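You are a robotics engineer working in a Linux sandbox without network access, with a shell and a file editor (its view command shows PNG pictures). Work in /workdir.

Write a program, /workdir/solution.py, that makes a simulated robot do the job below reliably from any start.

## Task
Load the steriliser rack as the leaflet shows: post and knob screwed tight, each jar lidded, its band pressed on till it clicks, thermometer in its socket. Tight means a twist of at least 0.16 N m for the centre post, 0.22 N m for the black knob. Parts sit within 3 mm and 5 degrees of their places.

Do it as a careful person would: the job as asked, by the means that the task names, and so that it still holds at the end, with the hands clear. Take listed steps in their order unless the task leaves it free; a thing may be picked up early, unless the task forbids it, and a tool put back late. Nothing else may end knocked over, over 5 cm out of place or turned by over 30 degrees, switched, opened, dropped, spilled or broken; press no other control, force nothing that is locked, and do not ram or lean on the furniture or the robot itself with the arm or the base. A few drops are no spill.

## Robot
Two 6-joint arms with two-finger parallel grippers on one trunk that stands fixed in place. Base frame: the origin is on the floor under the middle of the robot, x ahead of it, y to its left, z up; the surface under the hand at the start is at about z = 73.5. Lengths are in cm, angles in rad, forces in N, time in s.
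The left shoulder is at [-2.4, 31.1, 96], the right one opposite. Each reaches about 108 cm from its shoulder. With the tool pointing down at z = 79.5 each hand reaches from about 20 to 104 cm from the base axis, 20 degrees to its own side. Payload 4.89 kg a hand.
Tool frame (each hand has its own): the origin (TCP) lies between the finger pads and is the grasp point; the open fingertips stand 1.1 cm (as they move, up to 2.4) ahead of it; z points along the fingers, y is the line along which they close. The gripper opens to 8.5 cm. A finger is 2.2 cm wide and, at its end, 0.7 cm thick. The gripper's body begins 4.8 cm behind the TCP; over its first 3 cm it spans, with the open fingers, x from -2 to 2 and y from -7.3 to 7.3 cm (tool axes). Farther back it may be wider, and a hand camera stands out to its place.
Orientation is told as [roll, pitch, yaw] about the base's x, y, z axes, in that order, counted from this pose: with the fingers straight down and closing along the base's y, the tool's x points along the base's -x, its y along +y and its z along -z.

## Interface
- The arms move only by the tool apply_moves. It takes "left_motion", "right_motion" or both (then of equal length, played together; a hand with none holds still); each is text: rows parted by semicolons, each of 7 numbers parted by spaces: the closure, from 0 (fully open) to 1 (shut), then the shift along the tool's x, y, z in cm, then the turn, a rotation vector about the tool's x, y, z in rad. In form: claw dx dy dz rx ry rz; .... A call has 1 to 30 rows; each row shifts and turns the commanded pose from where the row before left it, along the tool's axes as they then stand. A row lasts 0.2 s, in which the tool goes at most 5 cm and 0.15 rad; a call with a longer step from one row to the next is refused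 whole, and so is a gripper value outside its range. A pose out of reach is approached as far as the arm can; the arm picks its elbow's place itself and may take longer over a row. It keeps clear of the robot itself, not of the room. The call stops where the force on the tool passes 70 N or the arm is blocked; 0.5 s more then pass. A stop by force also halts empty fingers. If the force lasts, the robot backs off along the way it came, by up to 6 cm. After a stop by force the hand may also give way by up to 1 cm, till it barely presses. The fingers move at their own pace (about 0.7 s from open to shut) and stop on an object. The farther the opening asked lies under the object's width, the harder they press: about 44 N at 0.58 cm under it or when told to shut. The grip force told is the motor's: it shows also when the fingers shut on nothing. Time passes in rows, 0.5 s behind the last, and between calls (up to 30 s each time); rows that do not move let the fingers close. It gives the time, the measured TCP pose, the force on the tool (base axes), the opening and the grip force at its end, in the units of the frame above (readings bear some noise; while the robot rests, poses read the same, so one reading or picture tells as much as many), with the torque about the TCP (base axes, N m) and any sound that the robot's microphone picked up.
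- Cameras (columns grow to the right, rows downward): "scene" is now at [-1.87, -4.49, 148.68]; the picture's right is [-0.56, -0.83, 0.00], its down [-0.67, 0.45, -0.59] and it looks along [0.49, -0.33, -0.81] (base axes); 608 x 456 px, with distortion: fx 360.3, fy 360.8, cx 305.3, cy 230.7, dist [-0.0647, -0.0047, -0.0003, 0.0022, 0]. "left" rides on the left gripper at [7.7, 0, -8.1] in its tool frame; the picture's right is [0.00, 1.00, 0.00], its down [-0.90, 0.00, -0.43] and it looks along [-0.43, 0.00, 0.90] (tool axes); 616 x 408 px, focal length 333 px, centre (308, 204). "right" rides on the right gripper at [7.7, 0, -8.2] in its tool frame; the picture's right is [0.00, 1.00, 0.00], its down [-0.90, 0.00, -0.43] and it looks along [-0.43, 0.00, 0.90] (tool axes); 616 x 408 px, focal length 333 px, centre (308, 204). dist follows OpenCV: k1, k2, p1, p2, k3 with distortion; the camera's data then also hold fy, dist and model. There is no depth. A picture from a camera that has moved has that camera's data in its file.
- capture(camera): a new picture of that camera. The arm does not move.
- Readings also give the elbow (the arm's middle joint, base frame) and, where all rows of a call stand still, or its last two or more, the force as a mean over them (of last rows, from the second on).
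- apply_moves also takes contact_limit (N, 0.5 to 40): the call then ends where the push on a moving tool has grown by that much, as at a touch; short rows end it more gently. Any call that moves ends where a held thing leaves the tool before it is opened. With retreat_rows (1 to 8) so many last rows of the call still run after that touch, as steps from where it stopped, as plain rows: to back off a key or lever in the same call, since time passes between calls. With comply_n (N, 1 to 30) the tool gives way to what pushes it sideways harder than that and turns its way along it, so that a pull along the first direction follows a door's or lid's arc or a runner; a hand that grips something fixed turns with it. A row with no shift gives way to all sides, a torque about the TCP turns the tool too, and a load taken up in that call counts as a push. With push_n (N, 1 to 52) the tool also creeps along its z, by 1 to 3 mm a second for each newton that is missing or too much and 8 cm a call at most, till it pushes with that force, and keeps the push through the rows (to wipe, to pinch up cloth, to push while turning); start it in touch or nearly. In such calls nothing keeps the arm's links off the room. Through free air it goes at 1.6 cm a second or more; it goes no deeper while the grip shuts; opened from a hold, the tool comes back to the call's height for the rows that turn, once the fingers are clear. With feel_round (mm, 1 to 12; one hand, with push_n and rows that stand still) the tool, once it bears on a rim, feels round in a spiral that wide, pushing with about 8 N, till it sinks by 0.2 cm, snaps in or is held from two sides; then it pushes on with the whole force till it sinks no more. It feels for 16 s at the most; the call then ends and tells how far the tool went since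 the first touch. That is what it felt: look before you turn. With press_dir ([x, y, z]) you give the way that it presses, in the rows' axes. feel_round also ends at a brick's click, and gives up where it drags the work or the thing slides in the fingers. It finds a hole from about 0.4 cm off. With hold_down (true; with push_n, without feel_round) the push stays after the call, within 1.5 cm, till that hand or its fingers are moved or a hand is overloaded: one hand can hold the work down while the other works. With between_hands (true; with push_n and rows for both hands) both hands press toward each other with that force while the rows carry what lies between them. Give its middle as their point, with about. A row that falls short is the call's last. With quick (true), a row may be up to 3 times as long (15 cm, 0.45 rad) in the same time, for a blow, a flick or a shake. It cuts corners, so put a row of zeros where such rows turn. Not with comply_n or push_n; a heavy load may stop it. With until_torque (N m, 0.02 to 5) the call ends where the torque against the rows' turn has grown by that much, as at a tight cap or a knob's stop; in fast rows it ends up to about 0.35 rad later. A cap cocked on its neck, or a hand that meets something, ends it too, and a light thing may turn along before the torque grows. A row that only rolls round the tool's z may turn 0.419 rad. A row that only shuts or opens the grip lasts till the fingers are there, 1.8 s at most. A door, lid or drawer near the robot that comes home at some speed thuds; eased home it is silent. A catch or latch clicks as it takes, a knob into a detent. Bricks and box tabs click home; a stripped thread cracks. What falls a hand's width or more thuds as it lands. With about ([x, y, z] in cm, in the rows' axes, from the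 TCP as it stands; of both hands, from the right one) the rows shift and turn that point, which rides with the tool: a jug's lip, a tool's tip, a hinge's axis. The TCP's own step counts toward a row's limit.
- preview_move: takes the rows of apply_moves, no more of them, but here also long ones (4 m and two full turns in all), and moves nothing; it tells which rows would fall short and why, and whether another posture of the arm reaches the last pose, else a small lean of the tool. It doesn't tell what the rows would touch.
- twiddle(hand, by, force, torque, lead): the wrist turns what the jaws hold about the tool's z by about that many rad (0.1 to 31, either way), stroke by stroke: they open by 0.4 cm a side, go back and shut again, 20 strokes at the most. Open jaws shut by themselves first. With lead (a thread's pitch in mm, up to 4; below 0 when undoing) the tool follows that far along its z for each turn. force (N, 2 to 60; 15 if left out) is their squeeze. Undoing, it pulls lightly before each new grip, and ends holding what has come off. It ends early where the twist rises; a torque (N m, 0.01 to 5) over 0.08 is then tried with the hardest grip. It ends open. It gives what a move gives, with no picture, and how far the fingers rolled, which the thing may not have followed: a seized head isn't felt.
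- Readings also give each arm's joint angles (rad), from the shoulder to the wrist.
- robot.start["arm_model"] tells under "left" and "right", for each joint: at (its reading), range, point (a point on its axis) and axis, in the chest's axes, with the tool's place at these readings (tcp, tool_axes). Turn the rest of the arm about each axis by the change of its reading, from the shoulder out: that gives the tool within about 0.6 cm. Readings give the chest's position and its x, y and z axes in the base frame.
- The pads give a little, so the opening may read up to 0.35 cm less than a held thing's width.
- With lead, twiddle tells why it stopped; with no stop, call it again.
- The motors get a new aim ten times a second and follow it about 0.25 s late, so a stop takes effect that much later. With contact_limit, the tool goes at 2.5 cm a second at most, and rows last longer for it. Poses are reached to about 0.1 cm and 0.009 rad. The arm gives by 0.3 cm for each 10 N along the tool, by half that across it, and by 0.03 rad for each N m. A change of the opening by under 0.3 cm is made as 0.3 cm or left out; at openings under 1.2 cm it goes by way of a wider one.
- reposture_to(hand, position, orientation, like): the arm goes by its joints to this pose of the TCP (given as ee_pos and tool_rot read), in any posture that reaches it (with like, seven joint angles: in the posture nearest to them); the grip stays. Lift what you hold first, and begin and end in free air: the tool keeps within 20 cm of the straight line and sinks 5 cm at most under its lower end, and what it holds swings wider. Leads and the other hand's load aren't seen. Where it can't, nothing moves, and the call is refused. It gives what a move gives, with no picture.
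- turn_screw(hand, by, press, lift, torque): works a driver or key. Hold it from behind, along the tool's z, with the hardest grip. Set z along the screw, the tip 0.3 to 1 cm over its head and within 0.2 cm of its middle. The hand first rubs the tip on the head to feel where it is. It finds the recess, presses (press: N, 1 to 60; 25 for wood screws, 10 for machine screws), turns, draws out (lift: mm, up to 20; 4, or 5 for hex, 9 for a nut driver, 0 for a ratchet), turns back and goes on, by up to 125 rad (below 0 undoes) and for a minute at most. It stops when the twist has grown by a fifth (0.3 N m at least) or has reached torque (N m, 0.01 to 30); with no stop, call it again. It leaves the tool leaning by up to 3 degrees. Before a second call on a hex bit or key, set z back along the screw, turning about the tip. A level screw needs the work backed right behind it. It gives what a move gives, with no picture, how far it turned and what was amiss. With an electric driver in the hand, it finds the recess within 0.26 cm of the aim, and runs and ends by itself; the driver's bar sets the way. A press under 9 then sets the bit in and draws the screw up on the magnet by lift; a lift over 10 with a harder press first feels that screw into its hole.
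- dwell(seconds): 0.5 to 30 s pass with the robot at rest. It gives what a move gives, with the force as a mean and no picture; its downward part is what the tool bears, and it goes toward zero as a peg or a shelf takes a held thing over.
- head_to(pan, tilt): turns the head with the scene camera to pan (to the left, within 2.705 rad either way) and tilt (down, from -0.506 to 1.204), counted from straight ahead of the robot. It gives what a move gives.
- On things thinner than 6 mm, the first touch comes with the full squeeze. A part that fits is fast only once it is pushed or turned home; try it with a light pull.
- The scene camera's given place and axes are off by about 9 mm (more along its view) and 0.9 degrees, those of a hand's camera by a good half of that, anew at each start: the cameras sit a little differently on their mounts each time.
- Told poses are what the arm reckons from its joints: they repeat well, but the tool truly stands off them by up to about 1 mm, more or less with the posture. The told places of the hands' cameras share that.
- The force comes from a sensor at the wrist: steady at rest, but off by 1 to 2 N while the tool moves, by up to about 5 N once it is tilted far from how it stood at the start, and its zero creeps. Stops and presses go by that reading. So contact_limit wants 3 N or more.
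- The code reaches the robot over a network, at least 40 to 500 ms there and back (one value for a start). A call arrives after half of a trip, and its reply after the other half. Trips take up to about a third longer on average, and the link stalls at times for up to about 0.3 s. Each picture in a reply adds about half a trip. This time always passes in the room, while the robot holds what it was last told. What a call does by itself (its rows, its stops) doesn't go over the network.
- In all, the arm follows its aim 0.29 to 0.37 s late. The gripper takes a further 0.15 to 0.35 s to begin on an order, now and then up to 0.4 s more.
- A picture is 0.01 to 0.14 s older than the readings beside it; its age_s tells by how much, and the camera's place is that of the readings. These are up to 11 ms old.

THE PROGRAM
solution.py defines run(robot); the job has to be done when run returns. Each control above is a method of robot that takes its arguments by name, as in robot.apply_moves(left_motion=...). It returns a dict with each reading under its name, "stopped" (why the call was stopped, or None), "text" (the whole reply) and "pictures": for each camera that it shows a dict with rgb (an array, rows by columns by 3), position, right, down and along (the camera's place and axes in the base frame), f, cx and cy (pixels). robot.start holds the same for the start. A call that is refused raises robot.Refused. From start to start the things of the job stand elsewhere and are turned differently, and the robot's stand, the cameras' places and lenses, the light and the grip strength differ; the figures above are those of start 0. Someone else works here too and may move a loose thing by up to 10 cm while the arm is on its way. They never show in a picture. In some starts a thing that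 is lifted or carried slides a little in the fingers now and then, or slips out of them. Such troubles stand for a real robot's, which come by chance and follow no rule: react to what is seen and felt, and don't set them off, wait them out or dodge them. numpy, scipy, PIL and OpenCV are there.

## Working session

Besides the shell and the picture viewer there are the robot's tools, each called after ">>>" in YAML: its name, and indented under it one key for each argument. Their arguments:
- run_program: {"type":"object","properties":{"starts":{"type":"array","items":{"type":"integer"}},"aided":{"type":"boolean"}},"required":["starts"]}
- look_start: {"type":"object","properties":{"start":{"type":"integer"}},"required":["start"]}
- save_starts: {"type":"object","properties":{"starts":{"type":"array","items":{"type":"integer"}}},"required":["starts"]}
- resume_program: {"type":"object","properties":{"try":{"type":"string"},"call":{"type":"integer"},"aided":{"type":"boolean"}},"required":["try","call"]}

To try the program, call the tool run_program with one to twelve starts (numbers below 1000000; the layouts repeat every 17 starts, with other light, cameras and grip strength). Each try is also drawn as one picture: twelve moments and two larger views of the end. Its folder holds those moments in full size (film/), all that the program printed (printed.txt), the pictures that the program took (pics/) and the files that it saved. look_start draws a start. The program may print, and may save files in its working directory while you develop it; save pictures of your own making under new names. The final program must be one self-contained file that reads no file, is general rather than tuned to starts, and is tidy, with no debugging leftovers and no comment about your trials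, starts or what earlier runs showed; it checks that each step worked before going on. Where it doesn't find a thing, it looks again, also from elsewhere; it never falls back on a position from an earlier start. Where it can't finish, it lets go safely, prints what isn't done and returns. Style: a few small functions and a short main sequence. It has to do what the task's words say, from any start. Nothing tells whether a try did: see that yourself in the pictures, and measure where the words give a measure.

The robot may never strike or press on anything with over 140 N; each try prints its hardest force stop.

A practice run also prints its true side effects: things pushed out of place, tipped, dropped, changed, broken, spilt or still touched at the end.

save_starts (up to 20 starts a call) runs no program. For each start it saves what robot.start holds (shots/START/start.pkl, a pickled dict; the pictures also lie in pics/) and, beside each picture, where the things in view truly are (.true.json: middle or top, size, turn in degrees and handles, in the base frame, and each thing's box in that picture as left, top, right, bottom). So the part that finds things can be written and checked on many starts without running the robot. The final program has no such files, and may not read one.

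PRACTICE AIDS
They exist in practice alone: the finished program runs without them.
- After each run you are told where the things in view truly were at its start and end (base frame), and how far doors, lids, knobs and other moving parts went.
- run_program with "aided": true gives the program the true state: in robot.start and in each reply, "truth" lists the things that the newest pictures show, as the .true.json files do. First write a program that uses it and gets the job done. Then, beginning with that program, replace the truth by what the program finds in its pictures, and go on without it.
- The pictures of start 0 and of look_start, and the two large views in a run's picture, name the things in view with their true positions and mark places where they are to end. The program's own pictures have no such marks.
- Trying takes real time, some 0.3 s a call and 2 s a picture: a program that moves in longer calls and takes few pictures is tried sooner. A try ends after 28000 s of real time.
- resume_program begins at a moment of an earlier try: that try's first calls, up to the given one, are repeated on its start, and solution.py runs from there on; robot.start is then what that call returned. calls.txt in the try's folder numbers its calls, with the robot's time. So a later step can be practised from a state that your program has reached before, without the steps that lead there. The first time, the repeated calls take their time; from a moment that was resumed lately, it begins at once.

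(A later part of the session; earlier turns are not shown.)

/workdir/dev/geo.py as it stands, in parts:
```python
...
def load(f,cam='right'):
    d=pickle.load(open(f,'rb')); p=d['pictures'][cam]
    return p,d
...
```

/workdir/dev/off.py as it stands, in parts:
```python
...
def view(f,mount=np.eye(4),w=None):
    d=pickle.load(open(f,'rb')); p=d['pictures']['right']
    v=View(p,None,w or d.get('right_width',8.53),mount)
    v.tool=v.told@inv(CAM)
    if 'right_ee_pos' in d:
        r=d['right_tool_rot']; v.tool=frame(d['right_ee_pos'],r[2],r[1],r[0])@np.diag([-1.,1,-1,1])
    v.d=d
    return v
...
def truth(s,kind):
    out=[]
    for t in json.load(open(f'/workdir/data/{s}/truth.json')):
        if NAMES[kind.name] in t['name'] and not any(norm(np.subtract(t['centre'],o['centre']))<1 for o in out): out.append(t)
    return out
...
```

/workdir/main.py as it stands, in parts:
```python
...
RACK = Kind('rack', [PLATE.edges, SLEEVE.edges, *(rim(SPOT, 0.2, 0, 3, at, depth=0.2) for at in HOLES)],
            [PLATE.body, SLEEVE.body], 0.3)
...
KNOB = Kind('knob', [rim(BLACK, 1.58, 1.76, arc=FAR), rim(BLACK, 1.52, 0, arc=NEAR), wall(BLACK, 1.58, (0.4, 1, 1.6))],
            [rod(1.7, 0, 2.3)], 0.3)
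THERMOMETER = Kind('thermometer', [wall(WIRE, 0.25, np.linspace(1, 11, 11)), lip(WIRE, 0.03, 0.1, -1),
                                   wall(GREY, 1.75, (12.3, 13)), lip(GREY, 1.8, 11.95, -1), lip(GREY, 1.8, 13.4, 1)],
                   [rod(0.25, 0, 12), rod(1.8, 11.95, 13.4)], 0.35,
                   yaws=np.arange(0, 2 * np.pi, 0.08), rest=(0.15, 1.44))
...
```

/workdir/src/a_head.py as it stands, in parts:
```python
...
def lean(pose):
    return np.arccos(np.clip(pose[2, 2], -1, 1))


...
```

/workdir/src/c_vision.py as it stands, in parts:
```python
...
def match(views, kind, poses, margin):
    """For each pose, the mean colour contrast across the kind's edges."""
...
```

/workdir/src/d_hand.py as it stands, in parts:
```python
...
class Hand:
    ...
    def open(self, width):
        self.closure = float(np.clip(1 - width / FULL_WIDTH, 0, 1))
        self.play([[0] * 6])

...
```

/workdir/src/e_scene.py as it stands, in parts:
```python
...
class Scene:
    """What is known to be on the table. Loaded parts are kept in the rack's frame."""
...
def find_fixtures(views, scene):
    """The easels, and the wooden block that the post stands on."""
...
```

```bash
cd /workdir && cat src/c_vision.py
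```

```text
# ---------------------------------------------------------------- seeing

def soft(value):
    return 0.5 + 0.5 * np.tanh(value)


def colour_masks(rgb):
    """How much each pixel is of each colour, with the table's wood as the reference."""
    image = cv2.GaussianBlur(rgb.astype(np.float32), (0, 0), 0.6) + 6
    r, g, b = cv2.split(image)
    wood = (g > 0.45 * r) & (g < 0.78 * r) & (b > 0.3 * g) & (b < 0.85 * g) & (r > 60)
    if wood.mean() > 0.05:
        r, g, b = cv2.split(image / np.median(image[wood], axis=0) * np.float32([166, 112, 70]))
    grey = soft((b - 0.67 * r) / 20) * soft((1.5 * r - b) / 25) * soft((r - 80) / 22) * soft((r - g + 25) / 12)
    ridge = cv2.morphologyEx(np.log(b), cv2.MORPH_TOPHAT, np.ones((13, 13)))
    pit = cv2.morphologyEx(np.log(g), cv2.MORPH_BLACKHAT, np.ones((13, 13)))
    return {GREY: grey,
            WHITE: grey * soft((g - 135) / 28),
            WIRE: grey * soft((ridge - 0.3) / 0.2),
            SPOT: soft((pit - 0.3) / 0.25),
            BLACK: soft((30 - abs(r - b)) / 18) * soft((120 - r) / 50),
            DARK: soft((125 - r) / 35),
            CHERRY: soft((r + b - 2 * g - 38) / 20) * soft((r - b) / 15),
            GREEN: soft((g - r + 5) / 30) * soft((g - b + 5) / 15),
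            YELLOW: soft((g - b - 70) / 28) * soft((g - 0.62 * r) / 18),
            BLUE: soft((b - r - 5) / 45) * soft((b - g - 5) / 20)}


class View:
    """One picture of the hand camera; `mount` corrects the camera's told pose."""

    def __init__(self, picture, tool, width, mount):
        self.picture, self.tool, self.width = picture, tool, width
        self.told = frame(picture['position'])
        self.told[:3, :3] = np.transpose([picture[axis] for axis in ('right', 'down', 'along')])
        self.pose = self.told @ mount
        self.lens = np.array([[picture['f'], 0, picture['cx'] - 0.5], [0, picture['f'], picture['cy'] - 0.5], [0, 0, 1]])

    def pixels(self, points, pose=None):
        seen = carry(inv(self.pose if pose is None else pose), points) @ self.lens.T
        return seen[..., :2] / np.maximum(seen[..., 2:], 0.5)

    @cached_property
    def masks(self):
        """The colour masks, unknown (nan) where the fingers are."""
        hidden = np.zeros(self.picture['rgb'].shape[:2], np.uint8)
        for low, high in finger_boxes(self.width):
            corners = np.stack(np.meshgrid(*zip(low - 0.08, high + 0.08)), -1).reshape(-1, 3)
            cv2.fillConvexPoly(hidden, cv2.convexHull(self.pixels(carry(self.tool, corners)).astype(np.int32)), 1)
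        return {colour: np.where(hidden, np.float32('nan'), mask) for colour, mask in colour_masks(self.picture['rgb']).items()}

    def sample(self, colour, points):
        return cv2.remap(self.masks[colour], self.pixels(points).astype(np.float32), None, cv2.INTER_LINEAR, borderValue=np.nan)


def probes(kind, pose, eye, margin):
    """Per colour, the points just inside and just outside the edges that show from `eye`."""
    toward = carry(inv(pose), eye[None])[0, :2]
    facing = kind.edges[:, 3:5] @ toward / norm(kind.edges[:, 3:5], axis=1) / max(norm(toward), 1e-3)
    edges = kind.edges[(facing >= kind.edges[:, 8] - 1e-6) & (facing <= kind.edges[:, 9] + 1e-6)]
    for colour in np.unique(edges[:, 6]):
        own = edges[edges[:, 6] == colour]
        yield int(colour), own[:, :3] - own[:, 3:6] * np.minimum(margin, own[:, 7:8]), own[:, :3] + own[:, 3:6] * margin


def match(views, kind, poses, margin):
    """For each pose, the mean colour contrast across the kind's edges."""
    total, seen, wanted = np.zeros((3, len(poses)))
    for view in views:
        for colour, inside, outside in probes(kind, poses[0], view.pose[:3, 3], margin):
            contrast = view.sample(colour, carry(poses, inside)) - view.sample(colour, carry(poses, outside))
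            total += np.nansum(contrast, 1)
            seen += np.isfinite(contrast).sum(1)
            wanted += len(inside) / len(views)
    return total / np.maximum(seen, 0.5 * wanted)


def fit(views, kind, pose, spread, about=None):
    """Best pose near `pose`, and its match. `spread` is the doubt in the axes of `about`."""
    about = pose if about is None else about
    random = np.random.default_rng(0)
    mean, cov = np.zeros(6), np.diag(np.square(spread))
    for margin in np.geomspace(np.clip(max(spread[:3]), 0.2, 0.6), 0.08, 12):
        steps = random.multivariate_normal(mean, cov, 500)
        steps[0] = mean
        scores = match(views, kind, about @ nudges(steps) @ inv(about) @ pose, margin)
        best = steps[np.argsort(scores)[-40:]]
        mean, cov = best.mean(0), 1.2 * np.cov(best.T) + 0.1 * cov
    pose = about @ nudges(mean[None]) @ inv(about) @ pose
    return pose[0], match(views, kind, pose, 0.2)[0]


def scan(views, kind, area=WORK_AREA, step=0.5):
    """The likeliest places of a kind within an area of the table, best first."""
    size = (int((area[1] - area[0]) / step), int((area[3] - area[2]) / step))
    maps, poses = [], []
    for yaw in kind.yaws:
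        pose = frame((area[0], area[2], TABLE + kind.rest[0]), yaw, kind.rest[1])
        total, seen, wanted = np.zeros(size[::-1], np.float32), 0, 0
        for colour, inside, outside in probes(kind, pose, pose[:3, 3] + [0, 0, 1], 0.45):
            inside, outside = (points[::1 + len(points) // 30] for points in (inside, outside))
            wanted += len(inside)
            for view in views:
                project = view.lens @ inv(view.pose)[:3]
                for pair in zip(carry(pose, inside), carry(pose, outside)):
                    a, b = (cv2.warpPerspective(view.masks[colour], np.c_[project[:, :2] * step, project @ [*point, 1]], size,
                                                flags=cv2.INTER_LINEAR | cv2.WARP_INVERSE_MAP, borderValue=np.nan) for point in pair)
                    known = np.isfinite(a - b)
                    total += np.where(known, a - b, 0)
                    seen += known.astype(np.float32)
        maps.append(total / np.maximum(seen, wanted * min(len(views), 1.5)))
        poses.append(pose)
    score, turn = np.max(maps, 0), np.argmax(maps, 0)
    peaks = np.argwhere(score == cv2.dilate(score, np.ones((13, 13))))
    peaks = peaks[np.argsort(-score[tuple(peaks.T)])[:kind.count + 3]]
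    return [(frame((column * step, row * step, 0)) @ poses[turn[row, column]], score[row, column]) for row, column in peaks]


def turned_to_socket(views, plate):
    """The rack's pose, given that of its round plate."""
    turns = np.array([plate @ frame(yaw=yaw) for yaw in np.arange(0, 2 * np.pi, 0.02)])
    return turns[match(views, SLEEVE, turns, 0.4).argmax()]


def hole_pixels(view, rack):
    """The rack's holes that show in a view, and their pixels."""
    dark = np.nan_to_num(view.masks[SPOT])
    count, labels, stats, _ = cv2.connectedComponentsWithStats((dark > 0.4).astype(np.uint8))
    expected = view.pixels(carry(rack, HOLES))
    for label in range(1, count):
        wide, high, area = stats[label, 2:]
        if area >= 6 and max(wide, high) < 12 and area > 0.55 * wide * high:
            spot = labels == label
            middle = np.average(np.argwhere(spot)[:, ::-1], axis=0, weights=dark[spot] - 0.35)
            gaps = norm(expected - middle, axis=1)
            if gaps.min() < 4:
                yield [*HOLES[gaps.argmin()], *middle]


def calibrate(views, rack):
    """The camera's true mount and the rack's pose, from the rack's holes in several views."""
    found = [np.reshape(list(hole_pixels(view, fit([view], RACK, rack, (0.7, 0.7, 0.4, 0, 0, 0.03))[0])), (-1, 5)) for view in views]

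    def solved(x):
        return nudges(x[None, :6])[0], rack @ frame(x[6:9], x[9])

    def misses(x):
        mount, pose = solved(x)
        gaps = [view.pixels(carry(pose, holes[:, :3]), view.told @ mount) - holes[:, 3:] for view, holes in zip(views, found)]
        return np.r_[np.vstack(gaps).ravel(), x[:3] * 0.5]

    result = least_squares(misses, np.zeros(10), loss='soft_l1', f_scale=0.3)
    good = sum(len(holes) > 12 for holes in found) >= 4 and np.median(abs(result.fun)) < 0.5
    return solved(result.x) if good else None
```

```bash
cd /workdir && cat src/d_hand.py src/e_scene.py src/f_plan.py; cat dev/mk.py
```

```text
# ---------------------------------------------------------------- moving

FULL_WIDTH = 8.53
ARM_AXIS = np.array([6.0, -42.0])


def tool_pose(place, yaw=0.0, pitch=0.0, roll=0.0):
    return frame(place, yaw, pitch, roll) @ np.diag([-1.0, 1, -1, 1])


def camera_over(x, y, distance, yaw=0.0, pitch=0.44):
    """The tool pose from which the camera looks at a point of the table; by default straight down."""
    return tool_pose((x, y, TABLE), yaw, pitch) @ frame((0.43 * distance - 7.7, 0, 8.15 - 0.9 * distance))


def wrist(tool):
    """The right arm's bearing at a tool pose, and points along its wrist's links."""
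    middle = tool[:3, 3] - 24.2 * tool[:3, 2]
    x, y = middle[:2] - ARM_AXIS
    bearing = np.arctan2(y, x) - np.arcsin(min(13.4 / np.hypot(x, y), 1))
    side = np.array([-np.sin(bearing), np.cos(bearing), 0])
    back = np.cross(side, tool[:3, 2])
    joint = middle + 10 * back / norm(back)
    return bearing, np.array([(middle + joint) / 2, joint, joint - 6.5 * side, joint - 13 * side])


def twist(tool):
    """How far the hand is turned from the middle of its range."""
    return (heading(tool) - wrist(tool)[0] + np.pi) % (2 * np.pi) - np.pi


def swing(start, goal):
    """Poses from start to goal that turn the way the wrist's range allows."""
    yaws = [wrist(pose)[0] + twist(pose) for pose in (start, goal)]
    pitches = [np.arctan2(pose[2, 0], -pose[2, 2]) for pose in (start, goal)]
    shares = np.linspace(0, 1, 2 + int(abs(yaws[1] - yaws[0]) / 1.2))[1:-1]
    return [tool_pose(start[:3, 3] + s * (goal - start)[:3, 3], np.interp(s, (0, 1), yaws), np.interp(s, (0, 1), pitches))
            for s in shares] + [goal]


class Hand:
    """One arm with its gripper and camera. Every move is reckoned from the measured pose."""

    def __init__(self, robot, side):
        self.robot, self.side = robot, side
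        self.mount = np.eye(4)
        self.closure = 0.0
        self.read(robot.start)

    def read(self, reply):
        roll, pitch, yaw = reply[f'{self.side}_tool_rot']
        self.pose = tool_pose(reply[f'{self.side}_ee_pos'], yaw, pitch, roll)
        self.width, self.squeeze = reply[f'{self.side}_width'], reply[f'{self.side}_grasp_force']
        self.stopped, self.text = reply.get('stopped'), reply.get('text', '')
        self.clicked = getattr(self, 'clicked', False) or 'snap' in self.text or 'click' in self.text

    def rows(self, goals, step=4.8, turn=0.145):
        rows = []
        for start, goal in zip([self.pose, *goals], goals):
            change = inv(start) @ goal
            spin = Rotation.from_matrix(change[:3, :3]).as_rotvec()
            count = 1 + int(max(norm(change[:3, 3]) / step, norm(spin) / turn))
            rows += [[*Rotation.from_rotvec(-spin * i / count).apply(change[:3, 3] / count), *spin / count] for i in range(count)]
        return rows

    def motion(self, rows):
        return {f'{self.side}_motion': '; '.join(' '.join(f'{v:.5f}' for v in (self.closure, *row)) for row in rows)}

    def play(self, rows, **options):
        for first in range(0, len(rows), 30):
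            self.read(self.robot.apply_moves(**self.motion(rows[first:first + 30]), **options))
            if self.stopped:
                return False
        return True

    def reaches(self, goals):
        try:
            return 'every row is in reach' in self.robot.preview_move(**self.motion(self.rows(goals, 100, 1.5)))['text']
        except self.robot.Refused:
            return False

    def move(self, *goals):
        """Moves through free air; true if it got there."""
        return self.play(self.rows(goals)) and norm((self.pose - goals[-1])[:3, 3]) < 1

    def feel(self, goal, force=8, step=0.5):
        """Moves slowly and stops at a touch; true if there was none."""
        return self.play(self.rows([goal], step), contact_limit=force)

    def trim(self, goal):
        for _ in range(3):
            if norm((self.pose - goal)[:3, 3]) > 0.06 or norm((self.pose - goal)[:3, :3]) > 0.01:
                self.feel(goal)

    def push(self, force, **options):
        self.play([[0] * 6] * 8, push_n=force, **options)

    def open(self, width):
        self.closure = float(np.clip(1 - width / FULL_WIDTH, 0, 1))
        self.play([[0] * 6])

    def holds(self, width):
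        return self.squeeze > 5 and abs(self.width - width) < 0.4

    def look(self):
        return View(self.robot.capture(camera=self.side)['pictures'][self.side], self.pose, self.width, self.mount)


# ---------------------------------------------------------------- the table

CLEAR = 16.0
HIGH = TABLE + 38
PARTS = (STAR, JAR, LID, BAND, POST, KNOB, THERMOMETER)


class Scene:
    """What is known to be on the table. Loaded parts are kept in the rack's frame."""

    def __init__(self):
        self.rack = None
        self.fixed, self.loose, self.loaded = [], [], []
        self.surveys = 0

    def points(self, without=None):
        racked = [Thing(RACK, self.rack), *(Thing(part.kind, self.rack @ part.pose) for part in self.loaded)]
        return np.vstack([thing.points() for thing in racked + self.fixed + self.loose if thing is not without])

    def front(self):
        """The x up to which the easels leave the table free."""
        return min([thing.pose[0, 3] for thing in self.fixed if thing.kind is EASEL], default=WORK_AREA[1] - 10)

    def has_room(self, thing):
        middle = thing.points().mean(0)[:2]
        gaps = [norm(other.points().mean(0)[:2] - middle) for other in self.loose if other.kind is not THERMOMETER]
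        return (middle[0] < self.front() + 3 and norm(middle - self.rack[:2, 3]) > 10.4
                and (thing.kind is THERMOMETER or min(gaps, default=9) > 2.2))

    def of(self, kind):
        return [thing for thing in self.loose if thing.kind is kind]


def route(hand, scene, goal, hanging=2.5):
    """Up, across the free middle of the table, and on to a pose above the goal."""
    level = max(TABLE + CLEAR + hanging, goal[2, 3])
    up, over = raised(hand.pose, max(level - hand.pose[2, 3], 0)), raised(goal, level - goal[2, 3])
    start, end = (frame((np.clip(pose[0, 3], 42, scene.front() - 9) - pose[0, 3], 0, 0)) @ pose for pose in (up, over))
    return [up, start, *swing(start, end), over]


def overview(hand, spots, distance):
    """Pictures straight down, taken from above everything."""
    views = []
    for x, y in spots:
        goal = camera_over(x, y, distance)
        up = raised(hand.pose, max(goal[2, 3] - hand.pose[2, 3], 0))
        hand.move(up, *swing(up, goal))
        views.append(hand.look())
    return views


def table_views(hand, scene):
    """Pictures of the whole table, from other places each time."""
    dx, dy = [(0, 0), (-5, 10), (4, -10)][scene.surveys % 3]
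    scene.surveys += 1
    return overview(hand, np.add([(46, -88), (46, -48), (46, -8), (66, -8), (66, -48), (66, -88)], (dx, dy)), 50)


def measure(views, thing, doubt):
    """Fits a thing in the ways in which it can lie."""
    kind, pose = thing.kind, thing.pose
    if kind is THERMOMETER:
        pose, score = fit(views, kind, pose, doubt * np.array([1, 1, 1.5, 0.1, 0.15, 0]), pose @ frame((0, 0, 6.7)))
        return Thing(kind, levelled(pose)), score
    if kind is KNOB and len(views) > 1:
        free, score = fit(views, kind, pose, doubt * np.array([1, 1, 1, 0.4, 0.4, 0]), pose @ frame((0, 0, 1.1)))
        middle = (free @ frame((0, 0, 1.1)))[:3, 3] - [0, 0, TABLE]
        if middle[2] > 1.4 and lean(free) > 0.3:
            return Thing(kind, levelled(free)), score
        pose = frame((*middle[:2], TABLE + 1.2 * (middle[2] > 1.6)))
    pose, score = fit(views, kind, pose, (doubt, doubt, 0, 0, 0, 0.08 * doubt * (len(kind.yaws) > 1)), frame(pose[:3, 3]))
    return Thing(kind, pose), score


def find_parts(views, scene):
    scene.loose = []
    for kind in PARTS:
        missing = kind.count - sum(part.kind is kind for part in scene.loaded)
        likely = [Thing(kind, pose) for pose, _ in scan(views, kind)] if missing else []
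        found = [measure(views, thing, 0.6) for thing in likely if scene.has_room(thing)]
        for thing, score in sorted(found, key=lambda pair: -pair[1]):
            if score > kind.sure and len(scene.of(kind)) < missing and scene.has_room(thing):
                scene.loose.append(thing)


def find_fixtures(views, scene):
    """The easels, and the wooden block that the post stands on."""
    for pose, score in scan(views, EASEL):
        if score > EASEL.sure and all(apart(pose, other.pose) > 40 for other in scene.fixed):
            scene.fixed.append(Thing(EASEL, pose))
    find_parts(views, scene)
    for post in scene.of(POST):
        turns = np.array([post.pose @ frame(yaw=yaw) @ frame((5.2, 0, -1.2)) for yaw in BLOCK.yaws])
        scene.fixed.append(Thing(BLOCK, turns[match(views, BLOCK, turns, 0.35).argmax()]))


def first_survey(hand, scene):
    """Finds the rack, calibrates the camera on it, and finds all other things."""
    for _ in range(3):
        views = table_views(hand, scene)
        plate, score = scan(views, PLATE)[0]
        if score < PLATE.sure / 2:
            continue
        close = []
        for dx, dy, yaw, pitch in [(-3, -9, -1.5, 0.1), (-6, 0, -1.4, 0.44), (0, 9, 0, 0), (0, -9, 0, 0.44), (-6, 0, 1.4, 0.44), (-3, 9, 1.5, 0.1)]:
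            hand.move(*swing(hand.pose, camera_over(plate[0, 3] + dx, plate[1, 3] + dy, 35, yaw, pitch)))
            close.append(hand.look())
        solved = calibrate(close + views, turned_to_socket(close, plate))
        if solved:
            hand.mount, scene.rack = solved
            return find_fixtures([View(view.picture, view.tool, view.width, hand.mount) for view in views], scene)
    raise Unfinished('the rack was not found')


def find_rack(views, scene):
    rack, score = fit(views, RACK, scene.rack, (0.3, 0.3, 0, 0, 0, 0.02))
    if score < RACK.sure:
        plate = frame((*scan(views, PLATE)[0][0][:2, 3], scene.rack[2, 3]))
        rack, score = fit(views, RACK, turned_to_socket(views, plate), (0.4, 0.4, 0, 0, 0, 0.02))
    if score > RACK.sure and abs(carry(rack, HOLES) - carry(scene.rack, HOLES)).max() > 0.2:
        scene.rack = rack


def survey(hand, scene):
    views = table_views(hand, scene)
    find_rack(views, scene)
    find_parts(views, scene)


# ---------------------------------------------------------------- choosing a grip

ROUND = np.arange(0, 2 * np.pi, np.pi / 24)
FIFTHS = np.arange(5) * 2 * np.pi / 5
LEANS = (0, 0.3, -0.3)


@dataclass
class Grip:
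    height: float           # where on the part's axis
    width: float
    reach: float            # how far the fingertips pass that place
    pitches: tuple = LEANS
    turns: tuple = tuple(ROUND)

    @property
    def opening(self):
        return self.width + 1.3


def grasps(thing, grip, pitch):
    """Tool poses that take a thing with the fingers closing level."""
    spot = (thing.pose @ frame((0, 0, grip.height)))[:3, 3]
    room = spot[2] - thing.points()[:, 2].min() - 0.25
    reach = min(grip.reach, (room - 1.1 * abs(np.sin(pitch))) / np.cos(pitch))
    return [tool_pose(spot, heading(thing.pose) + turn, pitch) @ frame((0, 0, reach - fingertip(grip.width))) for turn in grip.turns]


def gaps(tool, width, points):
    """How near each piece of the hand and wrist comes to the points."""
    boxes = hand_boxes(width)[:, None].astype(np.float32)
    beyond = abs(carry(inv(tool), points).astype(np.float32) - boxes.mean(2)) - np.ptp(boxes, axis=2) / 2
    hand = norm(np.maximum(beyond, 0), axis=2) + np.minimum(beyond.max(2), 0)
    links = norm(points - wrist(tool)[1][:, None], axis=2) - 5.5
    return np.vstack([hand, links]).min(1)


def ranked(tools, width, points):
    """(cost, least gap, pose) of the tool poses that suit the arm, best first."""
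    spot = tools[0][:3, 3]
    wanted = norm(points[:, :2] - spot[:2], axis=1) < 12 + 2 * np.maximum(points[:, 2] - spot[2], 0)
    points = np.vstack([points[wanted & (points[:, 2] > spot[2] - 5)], [spot - 50]])
    rated = []
    for tool in tools:
        if abs(twist(tool)) < 2.97 and norm(wrist(tool)[1][1, :2] - ARM_AXIS) > 21.5:
            near = gaps(tool, width, points)
            cost = np.exp(-np.maximum(near, -1.5) / 0.4).sum() + 0.03 * abs(twist(tool)) + 0.6 * abs(tool[2, 0])
            rated.append((cost, near.min(), tool))
    return sorted(rated, key=lambda option: option[0])


def placings(target, held, turns):
    return [target @ frame(yaw=turn) @ inv(held) for turn in turns]


def first_in_reach(hand, scene, options):
    """The first of the ranked options whose tool pose the arm can get to."""
    for option in options[:25]:
        if hand.reaches([*route(hand, scene, raised(option[2], 7)), option[2]]):
            return option
    return None


def choose(hand, scene, things, grips, target=None, turns=ROUND):
    """(cost, least gap, tool pose, thing, grip) of the freest way to take one of the things to a target."""
    options, placing = [], {}
    for thing in things:
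        others = scene.points(without=thing)
        for grip in grips:
            for pitch in grip.pitches:
                picks = ranked(grasps(thing, grip, pitch), grip.opening, others)
                if picks and target is not None and pitch not in placing:
                    places = ranked(placings(target, inv(picks[0][2]) @ thing.pose, turns), grip.opening, others)
                    placing[pitch] = places[0][0] if places else 99
                options += [(cost + placing.get(pitch, 0), gap, tool, thing, grip) for cost, gap, tool in picks[:12:2] or picks]
    return first_in_reach(hand, scene, sorted(options, key=lambda option: option[0]))


import glob,sys
src=''.join(open(f).read() for f in sorted(glob.glob('/workdir/src/*.py'))).rstrip()+'\n'
open('/workdir/main.py','w').write(src)
if len(sys.argv)>1:
    open('/workdir/solution.py','w').write(src+(''.join(open('/workdir/dev/%s.py'%h).read() for h in sys.argv[1:]) if sys.argv[1]!='final' else ''))
```

```bash
cd /workdir && cat dev/off.py dev/t_scan.py dev/t_fit.py dev/lib1.py; cat solution.py | tail -70; ls runs data/0
```

```text
import sys,json,pickle,time; sys.path.insert(0,'/workdir')
import numpy as np, cv2
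import main as M
from main import *
CAM=np.eye(4); CAM[:3,:3]=np.array([[0,1,0],[-0.9028,0,-0.43],[-0.43,0,0.9028]]).T; CAM[:3,3]=[7.7,0,-8.15]
def view(f,mount=np.eye(4),w=None):
    d=pickle.load(open(f,'rb')); p=d['pictures']['right']
    v=View(p,None,w or d.get('right_width',8.53),mount)
    v.tool=v.told@inv(CAM)
    if 'right_ee_pos' in d:
        r=d['right_tool_rot']; v.tool=frame(d['right_ee_pos'],r[2],r[1],r[0])@np.diag([-1.,1,-1,1])
    v.d=d
    return v
NAMES={'rack':'steriliser','post':'centre post','jar':'jar of','lid':'glass lid','band':'brass band','star':'star','knob':'knob','thermometer':'thermo','block':'block','easel':'leaflet'}
def truth(s,kind):
    out=[]
    for t in json.load(open(f'/workdir/data/{s}/truth.json')):
        if NAMES[kind.name] in t['name'] and not any(norm(np.subtract(t['centre'],o['centre']))<1 for o in out): out.append(t)
    return out
def draw(v,kind,pose,size=140,z=3,mask=None):
    im=v.picture['rgb'][:,:,::-1].copy() if mask is None else cv2.cvtColor((np.nan_to_num(v.masks[mask],nan=.3)*255).astype(np.uint8),cv2.COLOR_GRAY2BGR)
    P=np.vstack([carry(pose,i) for c,i,o in probes(kind,pose,v.pose[:3,3],0)]); uv=v.pixels(P)
    c=((uv.max(0)+uv.min(0))/2).astype(int); im=cv2.getRectSubPix(im,(size+1,size+1),(float(c[0]),float(c[1]))); im=cv2.resize(im,None,fx=z,fy=z,interpolation=cv2.INTER_CUBIC)
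    for u in (uv-c+size//2+.5)*z-.5: cv2.circle(im,tuple(np.round(u*4).astype(int)),4,(255,255,0),-1,cv2.LINE_AA,2)
    return im
def grid(L,n,f='tmp/m.png'):
    L=list(L)
    while len(L)%n: L.append(L[0]*0)
    cv2.imwrite('/workdir/'+f,np.vstack([np.hstack(L[i:i+n]) for i in range(0,len(L),n)]))
import sys,os; sys.path.insert(0,'dev')
from off import *
cals=pickle.load(open('tmp/cals.pkl','rb'))
kinds=[getattr(M,k) for k in sys.argv[1].split(',')]
for kind in kinds:
  print('==',kind.name)
  for s in range(17):
    m,rk=cals[s]; t0=time.time()
    S=[view(f'data/{s}/survey{i}.pkl',m) for i in range(6) if os.path.exists(f'data/{s}/survey{i}.pkl')]
    T=truth(s,kind); o=[]
    for p,sc in scan(S,kind):
        c=p[:3,3]+(p[:3,2]*6.7 if kind is THERMOMETER else p[:3,0]*9.65 if kind is EASEL else 0)
        d=min([norm(c[:2]-t['centre'][:2]) for t in T]+[99])
        o.append('%.2f%s'%(sc,'*%.1f'%d if d<1.5 else '(%d,%d)'%(c[0],c[1])))
    print(s,len(T),' '.join(o),'%.1fs'%(time.time()-t0))
import sys,os,glob; sys.path.insert(0,'dev')
from off import *
cals=pickle.load(open('tmp/cals.pkl','rb'))
def off(s): return cals[s][1][:2,3]-truth(s,RACK)[0]['centre'][:2]
rng=np.random.default_rng(1)
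for kind,name in [(JAR,'cherries'),(LID,'lid'),(BAND,'band'),(KNOB,'knob'),(POST,'post')]:
    E=[];Z=[]
    for s in range(17):
        m,rk=cals[s]
        for f in sorted(glob.glob(f'data/{s}/{name}?.pkl')):
            v=view(f,m); T=truth(s,kind)
            t=min(T,key=lambda t:norm(v.pixels(np.array([t['centre']]))[0]-[308,204]))
            if t['tilt']>3: continue
            p=frame([*(t['centre'][:2]+off(s)),rk[2,3]+round(t['foot_top_z'][0]-73.5,1)])
            q,sc=fit([v],kind,frame([*rng.normal(size=2)*.4,0])@p,(.6,.6,0,0,0,0))
            E.append([*((q[:3,3]-p[:3,3])@v.tool[:3,:2]),sc])
            if apart(p,q)>.17: print(f,np.round(E[-1],2))
            Z.append(fit([v],kind,frame([7,-3,0])@p,(.6,.6,0,0,0,0))[1])
    E=np.array(E); print(kind.name,len(E),'mean',E.mean(0).round(3),'std',E.std(0).round(3),'min score %.2f'%E[:,2].min(),'off-target',np.sort(Z)[-4:].round(2))
import numpy as np, cv2, pickle, json
from scipy.spatial.transform import Rotation as Rot
DOWN = np.diag([-1.0, 1.0, -1.0])
def rpy(r,p,y): return Rot.from_euler('xyz',[r,p,y]).as_matrix() @ DOWN
STD=('clock','left_','right_','chest','head pan','left joints','right joints')
class Arm:
    def __init__(s, robot, h='right'):
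        s.r=robot; s.h=h; s.last=dict(robot.dwell(seconds=0.5)); s.g=1-s.last[h+'_width']/8.53
        if s.last[h+'_grasp_force']>5: s.g=1.0
        s.sync()
    def sync(s): s.p=s.pos(); s.R=s.rot()
    def pos(s): return np.array(s.last[s.h+'_ee_pos'],float)
    def rot(s): return rpy(*s.last[s.h+'_tool_rot'])
    def upd(s,res,tag=''):
        s.last.update(res); h=s.h
        extra=[l for l in res['text'].split('\n') if not l.startswith(STD)]
        if tag or extra: print(tag,res[h+'_ee_pos'],res[h+'_tool_rot'],'F',res[h+'_ft_force'],'T',res[h+'_torque'],'w',res[h+'_width'],res[h+'_grasp_force'],'t',res['clock'],[e[:110] for e in extra if 'stops so far' not in e] or '')
        return res
    def send(s,rows,tag='',**kw):
        for i in range(0,len(rows),30):
            txt='; '.join(' '.join('%.5f'%v for v in r) for r in rows[i:i+30])
            res=s.upd(s.r.apply_moves(**{s.h+'_motion':txt},**kw),tag)
            if res['stopped']: break
        s.sync()
        return res
    def move(s,p,R=None,step=4.8,ang=0.145,tag='',**kw):
        p=np.array(p,float); R=s.R if R is None else R
        rv=Rot.from_matrix(s.R.T@R).as_rotvec()
        n=max(1,int(np.ceil(max(np.linalg.norm(p-s.p)/step,np.linalg.norm(rv)/ang))))
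        rows=[[s.g,*((s.R@Rot.from_rotvec(rv*i/n).as_matrix()).T@(p-s.p)/n),*(rv/n)] for i in range(n)]
        s.p,s.R=p,R
        return s.send(rows,tag,**kw)
    def exact(s,p,R):
        for i in range(4):
            s.move(p,R,tag='')
            if np.linalg.norm(s.p-p)<0.07 and np.linalg.norm(Rot.from_matrix(s.R.T@R).as_rotvec())<0.005: break
        print('exact',i,np.round(s.p-p,2))
    def find(s,name,xy):
        s.truth=s.last['truth']
        c=[t for t in s.truth if name in t['name']]
        return min(c,key=lambda t:np.linalg.norm(np.array(t['centre'][:2])-xy))
    def by(s,d,**kw): return s.move(s.p+d,**kw)
    def grip(s,w):
        s.g=float(np.clip(1-w/8.53,0,1)); return s.send([[s.g,0,0,0,0,0,0]],'grip')
    def still(s,n,tag='still',**kw): return s.send([[s.g,0,0,0,0,0,0]]*n,tag,**kw)
    def snap(s,name,cam=None):
        cam=cam or s.h
        res=s.r.capture(camera=cam); pic=res['pictures'][cam]
        cv2.imwrite(name+'.png',pic['rgb'][:,:,::-1])
        pickle.dump({**s.last,**res},open(name+'.pkl','wb'))
        s.truth=s.last['truth']=res.get('truth',[])
        return pic
    def tell(s,*names):
        print([(t['name'],t['centre'],t['yaw'],t['tilt']) for t in s.truth if any(n in t['name'] for n in names)])
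def campose(target,dist,yaw,pitch):
    R=rpy(0,pitch,yaw)
    along=R@np.array([-0.43,0,0.9028])
    return np.array(target,float)-along*dist-R@np.array([7.7,0,-8.15]),R
        s.p,s.R=p,R
        return s.send(rows,tag,**kw)
    def exact(s,p,R):
        for i in range(4):
            s.move(p,R,tag='')
            if np.linalg.norm(s.p-p)<0.07 and np.linalg.norm(Rot.from_matrix(s.R.T@R).as_rotvec())<0.005: break
        print('exact',i,np.round(s.p-p,2))
    def find(s,name,xy):
        s.truth=s.last['truth']
        c=[t for t in s.truth if name in t['name']]
        return min(c,key=lambda t:np.linalg.norm(np.array(t['centre'][:2])-xy))
    def by(s,d,**kw): return s.move(s.p+d,**kw)
    def grip(s,w):
        s.g=float(np.clip(1-w/8.53,0,1)); return s.send([[s.g,0,0,0,0,0,0]],'grip')
    def still(s,n,tag='still',**kw): return s.send([[s.g,0,0,0,0,0,0]]*n,tag,**kw)
    def snap(s,name,cam=None):
        cam=cam or s.h
        res=s.r.capture(camera=cam); pic=res['pictures'][cam]
        cv2.imwrite(name+'.png',pic['rgb'][:,:,::-1])
        pickle.dump({**s.last,**res},open(name+'.pkl','wb'))
        s.truth=s.last['truth']=res.get('truth',[])
        return pic
    def tell(s,*names):
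        print([(t['name'],t['centre'],t['yaw'],t['tilt']) for t in s.truth if any(n in t['name'] for n in names)])
def campose(target,dist,yaw,pitch):
    R=rpy(0,pitch,yaw)
    along=R@np.array([-0.43,0,0.9028])
    return np.array(target,float)-along*dist-R@np.array([7.7,0,-8.15]),R
def run(robot):
    a=Arm(robot); l=Arm(robot,'left')
    o=np.array([-.12,.12]); rack=np.array([54.45,-42.5])
    def pick(name,xy,h,w,y=0.0,pitch=0):
        R=rpy(0,pitch,y)
        for i in range(4):
            a.move([a.p[0],a.p[1],97]); a.move([*xy,97],R); a.snap('look'); j=a.find(name,xy)['centre'][:2]+o
            a.grip(w); a.move([*j,97],R); a.exact([*j,73.5+h+5],R); a.snap('near_'+name); xy=a.find(name,j)['centre'][:2]+o
            if np.linalg.norm(xy-j)>0.3: print('MOVED'); continue
            a.by([0,0,-5],contact_limit=8); a.grip(0); w0=a.last['right_width']; a.by([0,0,2]); a.still(3); a.snap('held_'+name)
            if w0>0.3 and abs(a.last['right_width']-w0)<0.2: break
            print('SLIP'); a.grip(w)
        a.move([*j,93],R)
    a.move([52,-20,98],rpy(0,0,0))
    star=np.array(STAR)
    a.grip(4.5); R=rpy(0,0,0.3); a.move([*star,90],R); a.exact([*star,81.6],R); a.snap('near_star'); a.by([0,0,-5],contact_limit=8); a.grip(0); a.by([0,0,2]); a.still(3); a.snap('held_star'); a.by([0,0,15])
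    R=rpy(0,0,0.3+TURN); a.move([*rack,94],R); a.exact([*rack,91.2],R); a.snap('star_over'); a.tell('star')
    a.by([0,0,-5.5],step=0.25,contact_limit=6,tag='star'); a.grip(4); a.by([0,0,8]); a.snap('star_on'); a.tell('star')
    pick('knob',[65.9,-73.6],3.7,5.5)
    a.tell('knob'); R=rpy(0,-0.3,0); a.move([42,-82,85],R); a.snap('knob_tilt'); a.tell('knob'); a.move([42,-82,79],R); a.by([0,0,-4],step=0.25,contact_limit=5,tag='knobdown'); a.grip(6); a.by([0,0,10]); a.snap('knob_flat'); a.tell('knob')
    R=rpy(0,0,0); a.move([42,-82,88],R); pic=a.snap('near_knob_flat'); g=pic['rgb'].max(2)<45; g[250:]=0
    n,lab,st,c=cv2.connectedComponentsWithStats(cv2.morphologyEx(g.astype(np.uint8),cv2.MORPH_CLOSE,np.ones((15,15)))); i=1+np.argmax(st[1:,4]); uv=st[i,:2]+st[i,2:4]/2-.5
    M=np.array([pic['right'],pic['down'],pic['along']]).T; C=pic['position']+M@[-.24,-.01,.51]; d=M@[(uv[0]-307.5)/333.1,(uv[1]-203.5)/333.1,1]; j=(C+d*(74.55-C[2])/d[2])[:2]; print('[knob',j)
    a.grip(5.5); a.exact([*j,81.2],R); a.snap('near_knob2'); a.by([0,0,-5],contact_limit=8); a.grip(0); a.by([0,0,2]); a.still(3); a.snap('held_knob2')
    R=rpy(0,0,0); a.move([a.p[0],a.p[1],95]); a.move([*rack,95],R); a.exact([*rack,90.6],R); a.snap('knob_over'); a.by([0,0,-3],step=0.2,contact_limit=5,tag='knob')
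    a.still(5,push_n=6,feel_round=3,tag='feel'); a.snap('knob_on'); a.tell('knob')
    for i in range(4):
        r=a.upd(robot.twiddle(hand='right',by=28,lead=1.25,torque=0.3,force=25),'tw'); a.sync(); a.snap('knob_tw%d'%i); a.tell('knob','star')
        if 'rose to the torque' in r['text']: break
    a.by([0,0,10]); a.move([50,-55,100],rpy(0,0,-1.3))
    tip=np.array([42.42,-60.78,73.65]); dial=np.array([30.37,-66.35,75.3]); u=(tip-dial)/np.linalg.norm(tip-dial); head=dial+0.72*u
    al=0.7; yaw=np.arctan2(-u[1],-u[0]); pitch=np.arccos(-u[2])-al; R=rpy(0,pitch,yaw); print(yaw,pitch)
    R0=rpy(0,0,np.arctan2(u[1],u[0])); a.move([50,-60,95],R0); a.grip(5.5); a.move([*head[:2],90],R0); a.exact([*head[:2],81],R0); a.by([0,0,-4.3],contact_limit=6); a.grip(0); a.by([0,0,2]); a.still(3); a.snap('held_thermo_v'); a.by([0,0,8])
    R1=rpy(0,0,-1.57); a.move([41,-82,87],R1); a.move([41,-82,78],R1); a.by([0,0,-2],step=0.25,contact_limit=5,tag='lay'); a.grip(5.5); a.by([0,0,12]); a.snap('laid'); a.tell('thermo')
    a.move([41,-82,100],R1); a.snap('laid2'); t=a.find('thermo',[45,-80]); u=np.array([0,-0.992,-0.123]); head=np.array(t['centre'])+[*o,0]-u*(6.7-0.72)
    yaw=1.57; pitch=np.arccos(-u[2])-al; R=rpy(0,pitch,yaw)
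    a.move([*head[:2],92],R); a.exact(head-R[:,2]*1.2+[0,0,5],R); a.snap('near_thermo'); a.by([0,0,-5],contact_limit=6); a.grip(0); a.by([0,0,2]); a.still(3); a.snap('held_thermo'); a.tell('thermo'); a.by([0,0,25])
    R=rpy(0,-al,1.3); sock=rack-9.3*np.array([1,0.0122]); g=lambda z:np.array([*sock,z+12.68])-R[:,2]*1.2
    a.move(g(88),R); a.exact(g(80.2),R); a.snap('thermo_over'); a.tell('thermo')
    a.by([0,0,-6.5],step=0.25,contact_limit=5,tag='insert'); a.snap('thermo_in'); a.tell('thermo'); a.grip(5); a.move(a.p-R[:,2]*8); a.snap('end'); a.tell('thermo')
STAR=[61.12, -7.34]
TURN=0.5595
data/0:
band0.pkl
band0.png
band1.pkl
band1.png
calls.txt
cherries0.pkl
cherries0.png
cherries1.pkl
cherries1.png
film
film.png
knob0.pkl
knob0.png
knob1.pkl
knob1.png
knob2.pkl
knob2.png
lid0.pkl
lid0.png
lid1.pkl
lid1.png
pics
post0.pkl
post0.png
post1.pkl
post1.png
post2.pkl
post2.png
printed.txt
rack0.pkl
rack0.png
rack1.pkl
rack1.png
rack2.pkl
rack2.png
rack3.pkl
rack3.png
rack4.pkl
rack4.png
solution.py
star0.pkl
star0.png
survey0.pkl
survey0.png
survey1.pkl
survey1.png
survey2.pkl
survey2.png
survey3.pkl
survey3.png
thermometer0.pkl
thermometer0.png
thermometer1.pkl
thermometer1.png
thermometer2.pkl
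thermometer2.png
truth.json

runs:
002_start1
003_start0
004_start0
005_start0
006_start0
006_start10
007_start1
007_start11
007_start12
007_start13
007_start2
007_start3
007_start4
007_start5
007_start6
007_start7
007_start8
007_start9
008_start14
008_start15
008_start16
009_start0
010_start0
011_start0
012_start0
013_start0
014_start0
```

View /workdir/start0/pics/000_scene.png

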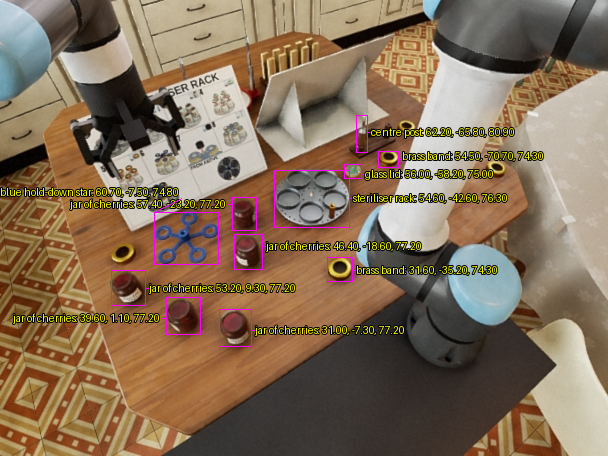

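```bash
cd /workdir && cut -c1-260 runs/014_start0/printed.txt | tail -40; ls runs/014_start0 | head -50; python dev/mk.py && python dev/t_scan.py THERMOMETER
```

```text
grip [51.95, -20.03, 98.04] [0.006, 0.005, 0.002] F [0.2, 0.3, 0.0] T [-0.03, 0.03, -0.01] w 4.52 0.0 t 168.8 
exact 3 [0.06 0.02 0.04]
 [61.14, -7.28, 78.89] [0.002, 0.0, 0.304] F [0.4, 0.1, -0.3] T [-0.02, 0.06, 0.0] w 4.52 0.0 t 177.6 ['right hand out of reach, approached as far as the arm can: row 2 (row 2: the arm would meet the other arm; sho']
grip [61.13, -7.28, 78.89] [0.002, 0.0, 0.297] F [-0.1, 0.5, -0.2] T [-0.08, -0.01, 0.01] w 0.0 35.5 t 179.2 
still [61.14, -7.29, 80.87] [0.002, 0.0, 0.297] F [0.3, 0.1, -0.4] T [0.0, 0.05, -0.01] w 0.0 35.7 t 181.8 
exact 3 [ 0.02  0.06 -0.01]
[('blue hold-down star', [51.0, -5.8, 74.8], 91.0, 0)]
star [54.53, -42.44, 89.38] [-0.004, -0.003, 0.861] F [0.1, 0.4, 1.1] T [-0.06, 0.03, 0.0] w 0.0 35.2 t 194.0 ['stopped in row 10 (right hand): the force on the tool changed by as much as was asked; the commanded pose now ']
grip [54.53, -42.44, 89.38] [-0.004, -0.003, 0.861] F [-0.3, 0.3, 0.3] T [-0.04, -0.04, 0.0] w 4.0 0.1 t 195.7 
[('blue hold-down star', [51.0, -5.8, 74.8], 91.0, 0)]
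Traceback (most recent call last):
  File "solution.py", line 77, in run
    pick('knob',[65.9,-73.6],3.7,5.5)
    ~~~~^^^^^^^^^^^^^^^^^^^^^^^^^^^^^
  File "solution.py", line 65, in pick
    a.move([a.p[0],a.p[1],97]); a.move([*xy,97],R); a.snap('look'); j=a.find(name,xy)['centre'][:2]+o
                                                                      ~~~~~~^^^^^^^^^
  File "solution.py", line 41, in find
    return min(c,key=lambda t:np.linalg.norm(np.array(t['centre'][:2])-xy))
ValueError: min() iterable argument is empty
calls.txt
film
film.png
held_star.pkl
held_star.png
look.pkl
look.png
near_star.pkl
near_star.png
pics
printed.txt
solution.py
star_on.pkl
star_on.png
star_over.pkl
star_over.png
== thermometer
0 1 0.81*0.4 0.49(52,-107) 0.48(55,-104) 0.43(51,-107) 8.3s
1 1 0.73*0.2 0.39(82,-13) 0.38(71,-110) 0.37(82,-7) 12.6s
2 1 0.71*0.5 0.43*0.2 0.37(43,-74) 0.35(81,-22) 11.9s
3 1 0.76*0.1 0.44(78,-28) 0.37*0.5 0.37(58,-118) 11.8s
4 1 0.77*0.3 0.52(76,-105) 0.50(60,-105) 0.45(76,-106) 11.7s
5 1 0.53*0.2 0.38(38,13) 0.38(39,13) 0.37(76,-7) 12.1s
6 1 0.54*0.6 0.40*1.4 0.39(24,5) 0.37(28,9) 13.0s
7 1 0.81*0.1 0.47*0.8 0.44(77,-28) 0.41(71,-2) 13.7s
8 1 0.75*0.1 0.46*0.5 0.42(75,-105) 0.41(77,-26) 13.5s
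9 1 0.63*0.2 0.39(82,-7) 0.38*0.6 0.38(82,-14) 13.5s
10 1 0.53*0.1 0.39(23,-52) 0.37*0.8 0.34(70,-40) 9.2s
11 1 0.75*0.1 0.46(78,-28) 0.41(59,-113) 0.41(59,-105) 14.2s
12 1 0.45*0.1 0.45(75,-105) 0.42(77,-26) 0.42*0.7 14.8s
13 1 0.90*0.2 0.39*0.9 0.36(19,-76) 0.35(77,-7) 14.0s
14 1 0.74*0.2 0.41(61,-114) 0.40*0.5 0.40(77,-29) 12.7s
15 1 0.42*0.0 0.36*0.5 0.36(71,-2) 0.35(78,-28) 13.1s
16 1 0.35*0.7 0.34(60,-100) 0.31*0.6 0.30(71,-12) 13.3s
```

```bash
cd /workdir && cat > dev/t_parts.py <<'EOF'
import sys,os,glob; sys.path.insert(0,'dev')
from off import *
cals=pickle.load(open('tmp/cals.pkl','rb'))
def off(s): return cals[s][1][:2,3]-truth(s,RACK)[0]['centre'][:2]
for s in map(int,sys.argv[1:]):
    m,rk=cals[s]; t0=time.time()
    S=[view(f'data/{s}/survey{i}.pkl',m) for i in range(6) if os.path.exists(f'data/{s}/survey{i}.pkl')]
    sc=Scene(); sc.rack=rk
    find_fixtures(S,sc)
    pickle.dump(([(t.kind.name,t.pose) for t in sc.fixed],[(t.kind.name,t.pose) for t in sc.loose],rk),open(f'tmp/scene{s}.pkl','wb'))
    o=[]
    for kind in PARTS:
        T=truth(s,kind); d=[]
        for th in sc.of(kind):
            c=th.pose[:3,3]+th.pose[:3,2]*(6.7 if kind is THERMOMETER else 1.1 if kind is KNOB else 0)
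            d.append(min([norm(c[:2]-off(s)-t['centre'][:2]) for t in T]+[99]))
        o.append('%s %d/%d %.2f'%(kind.name[:5],len(d),len(T),max(d+[0])))
    th=sc.of(THERMOMETER); k=sc.of(KNOB)
    print(s,len(sc.fixed),' | '.join(o),'th',[(round(np.degrees(lean(t.pose))),round(match(S,THERMOMETER,t.pose[None],.2)[0],2)) for t in th],[t['tilt'] for t in truth(s,THERMOMETER)],'kn',[(round(np.degrees(lean(t.pose))),round(t.pose[2,3]-73.5,1)) for t in k],'%.0fs'%(time.time()-t0),flush=True)
EOF
export OMP_NUM_THREADS=1 OPENBLAS_NUM_THREADS=1; (python dev/t_parts.py 0 1 2 3 4 5 6 7 8 > tmp/p1.txt 2>&1 &  python dev/t_parts.py 9 10 11 12 13 14 15 16 > tmp/p2.txt 2>&1; wait); cat tmp/p1.txt tmp/p2.txt
```

```text
0 3 star 1/1 0.59 | jar 5/5 0.20 | lid 5/5 0.11 | band 5/5 0.13 | post 1/1 0.24 | knob 1/1 0.13 | therm 1/1 0.05 th [(82, np.float64(0.79))] [83] kn [(26, np.float64(0.8))] 15s
1 3 star 1/1 0.60 | jar 5/5 0.17 | lid 5/5 0.14 | band 5/3 46.90 | post 1/1 0.37 | knob 1/0 99.00 | therm 1/1 0.05 th [(82, np.float64(0.73))] [83] kn [(0, np.float64(0.0))] 22s
2 3 star 1/1 0.69 | jar 5/5 0.20 | lid 5/5 0.09 | band 5/5 0.09 | post 1/1 0.19 | knob 1/1 0.19 | therm 1/1 0.16 th [(82, np.float64(0.71))] [83] kn [(0, np.float64(1.2))] 21s
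3 3 star 1/1 0.58 | jar 5/5 0.11 | lid 5/5 0.11 | band 5/5 0.09 | post 1/1 0.17 | knob 1/1 0.07 | therm 1/1 0.06 th [(84, np.float64(0.76))] [83] kn [(0, np.float64(0.0))] 21s
4 3 star 1/1 0.65 | jar 5/5 0.16 | lid 5/5 0.05 | band 5/5 0.06 | post 1/1 0.18 | knob 1/0 99.00 | therm 1/1 0.03 th [(84, np.float64(0.73))] [83] kn [(0, np.float64(0.0))] 21s
5 3 star 1/1 0.58 | jar 5/5 0.13 | lid 5/5 0.11 | band 5/5 0.11 | post 1/1 0.22 | knob 1/1 0.06 | therm 1/1 0.24 th [(87, np.float64(0.68))] [88] kn [(0, np.float64(0.0))] 21s
6 3 star 1/1 0.65 | jar 5/5 0.30 | lid 5/5 0.08 | band 5/3 71.19 | post 1/1 0.17 | knob 1/0 99.00 | therm 1/1 0.09 th [(83, np.float64(0.75))] [83] kn [(0, np.float64(0.0))] 21s
7 3 star 1/1 0.59 | jar 5/5 0.16 | lid 5/5 0.05 | band 5/5 0.06 | post 1/1 0.21 | knob 1/1 0.05 | therm 1/1 0.20 th [(83, np.float64(0.74))] [83] kn [(0, np.float64(0.0))] 20s
8 3 star 1/1 0.61 | jar 5/5 0.17 | lid 5/5 0.07 | band 5/5 0.17 | post 1/1 0.13 | knob 1/1 0.04 | therm 1/1 0.06 th [(83, np.float64(0.75))] [83] kn [(0, np.float64(0.0))] 20s
9 3 star 1/1 0.67 | jar 5/5 0.14 | lid 5/5 0.08 | band 5/5 0.10 | post 1/1 0.22 | knob 1/0 99.00 | therm 1/1 0.03 th [(83, np.float64(0.57))] [83] kn [(0, np.float64(0.0))] 22s
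10 3 star 1/1 0.62 | jar 5/5 0.18 | lid 5/5 0.06 | band 5/5 0.08 | post 1/1 0.14 | knob 1/1 0.06 | therm 1/1 0.24 th [(84, np.float64(0.77))] [87] kn [(0, np.float64(0.0))] 15s
11 3 star 1/1 0.55 | jar 5/5 0.10 | lid 5/5 0.11 | band 5/5 0.09 | post 1/1 0.20 | knob 1/1 0.09 | therm 1/1 0.04 th [(84, np.float64(0.75))] [83] kn [(0, np.float64(0.0))] 21s
12 3 star 1/1 0.62 | jar 5/5 0.16 | lid 5/5 0.07 | band 5/5 0.21 | post 1/1 0.26 | knob 1/0 99.00 | therm 1/1 0.43 th [(73, np.float64(0.62))] [78] kn [(0, np.float64(0.0))] 21s
13 3 star 1/1 0.78 | jar 5/5 0.21 | lid 5/5 0.11 | band 5/3 54.46 | post 1/1 0.26 | knob 1/0 99.00 | therm 1/1 0.12 th [(82, np.float64(0.74))] [83] kn [(0, np.float64(0.0))] 21s
14 3 star 1/1 0.68 | jar 5/5 0.12 | lid 5/5 0.05 | band 5/5 0.11 | post 1/1 0.19 | knob 1/0 99.00 | therm 1/1 0.10 th [(85, np.float64(0.66))] [83] kn [(0, np.float64(0.0))] 20s
15 3 star 1/1 0.57 | jar 5/5 0.15 | lid 5/5 0.13 | band 5/5 0.12 | post 1/1 0.13 | knob 1/0 99.00 | therm 1/1 0.14 th [(85, np.float64(0.53))] [87] kn [(0, np.float64(0.0))] 20s
16 3 star 1/1 0.57 | jar 5/5 0.15 | lid 5/5 0.06 | band 5/5 0.05 | post 1/1 0.07 | knob 1/1 0.06 | therm 1/1 0.11 th [(93, np.float64(0.54))] [91] kn [(0, np.float64(0.0))] 20s
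```

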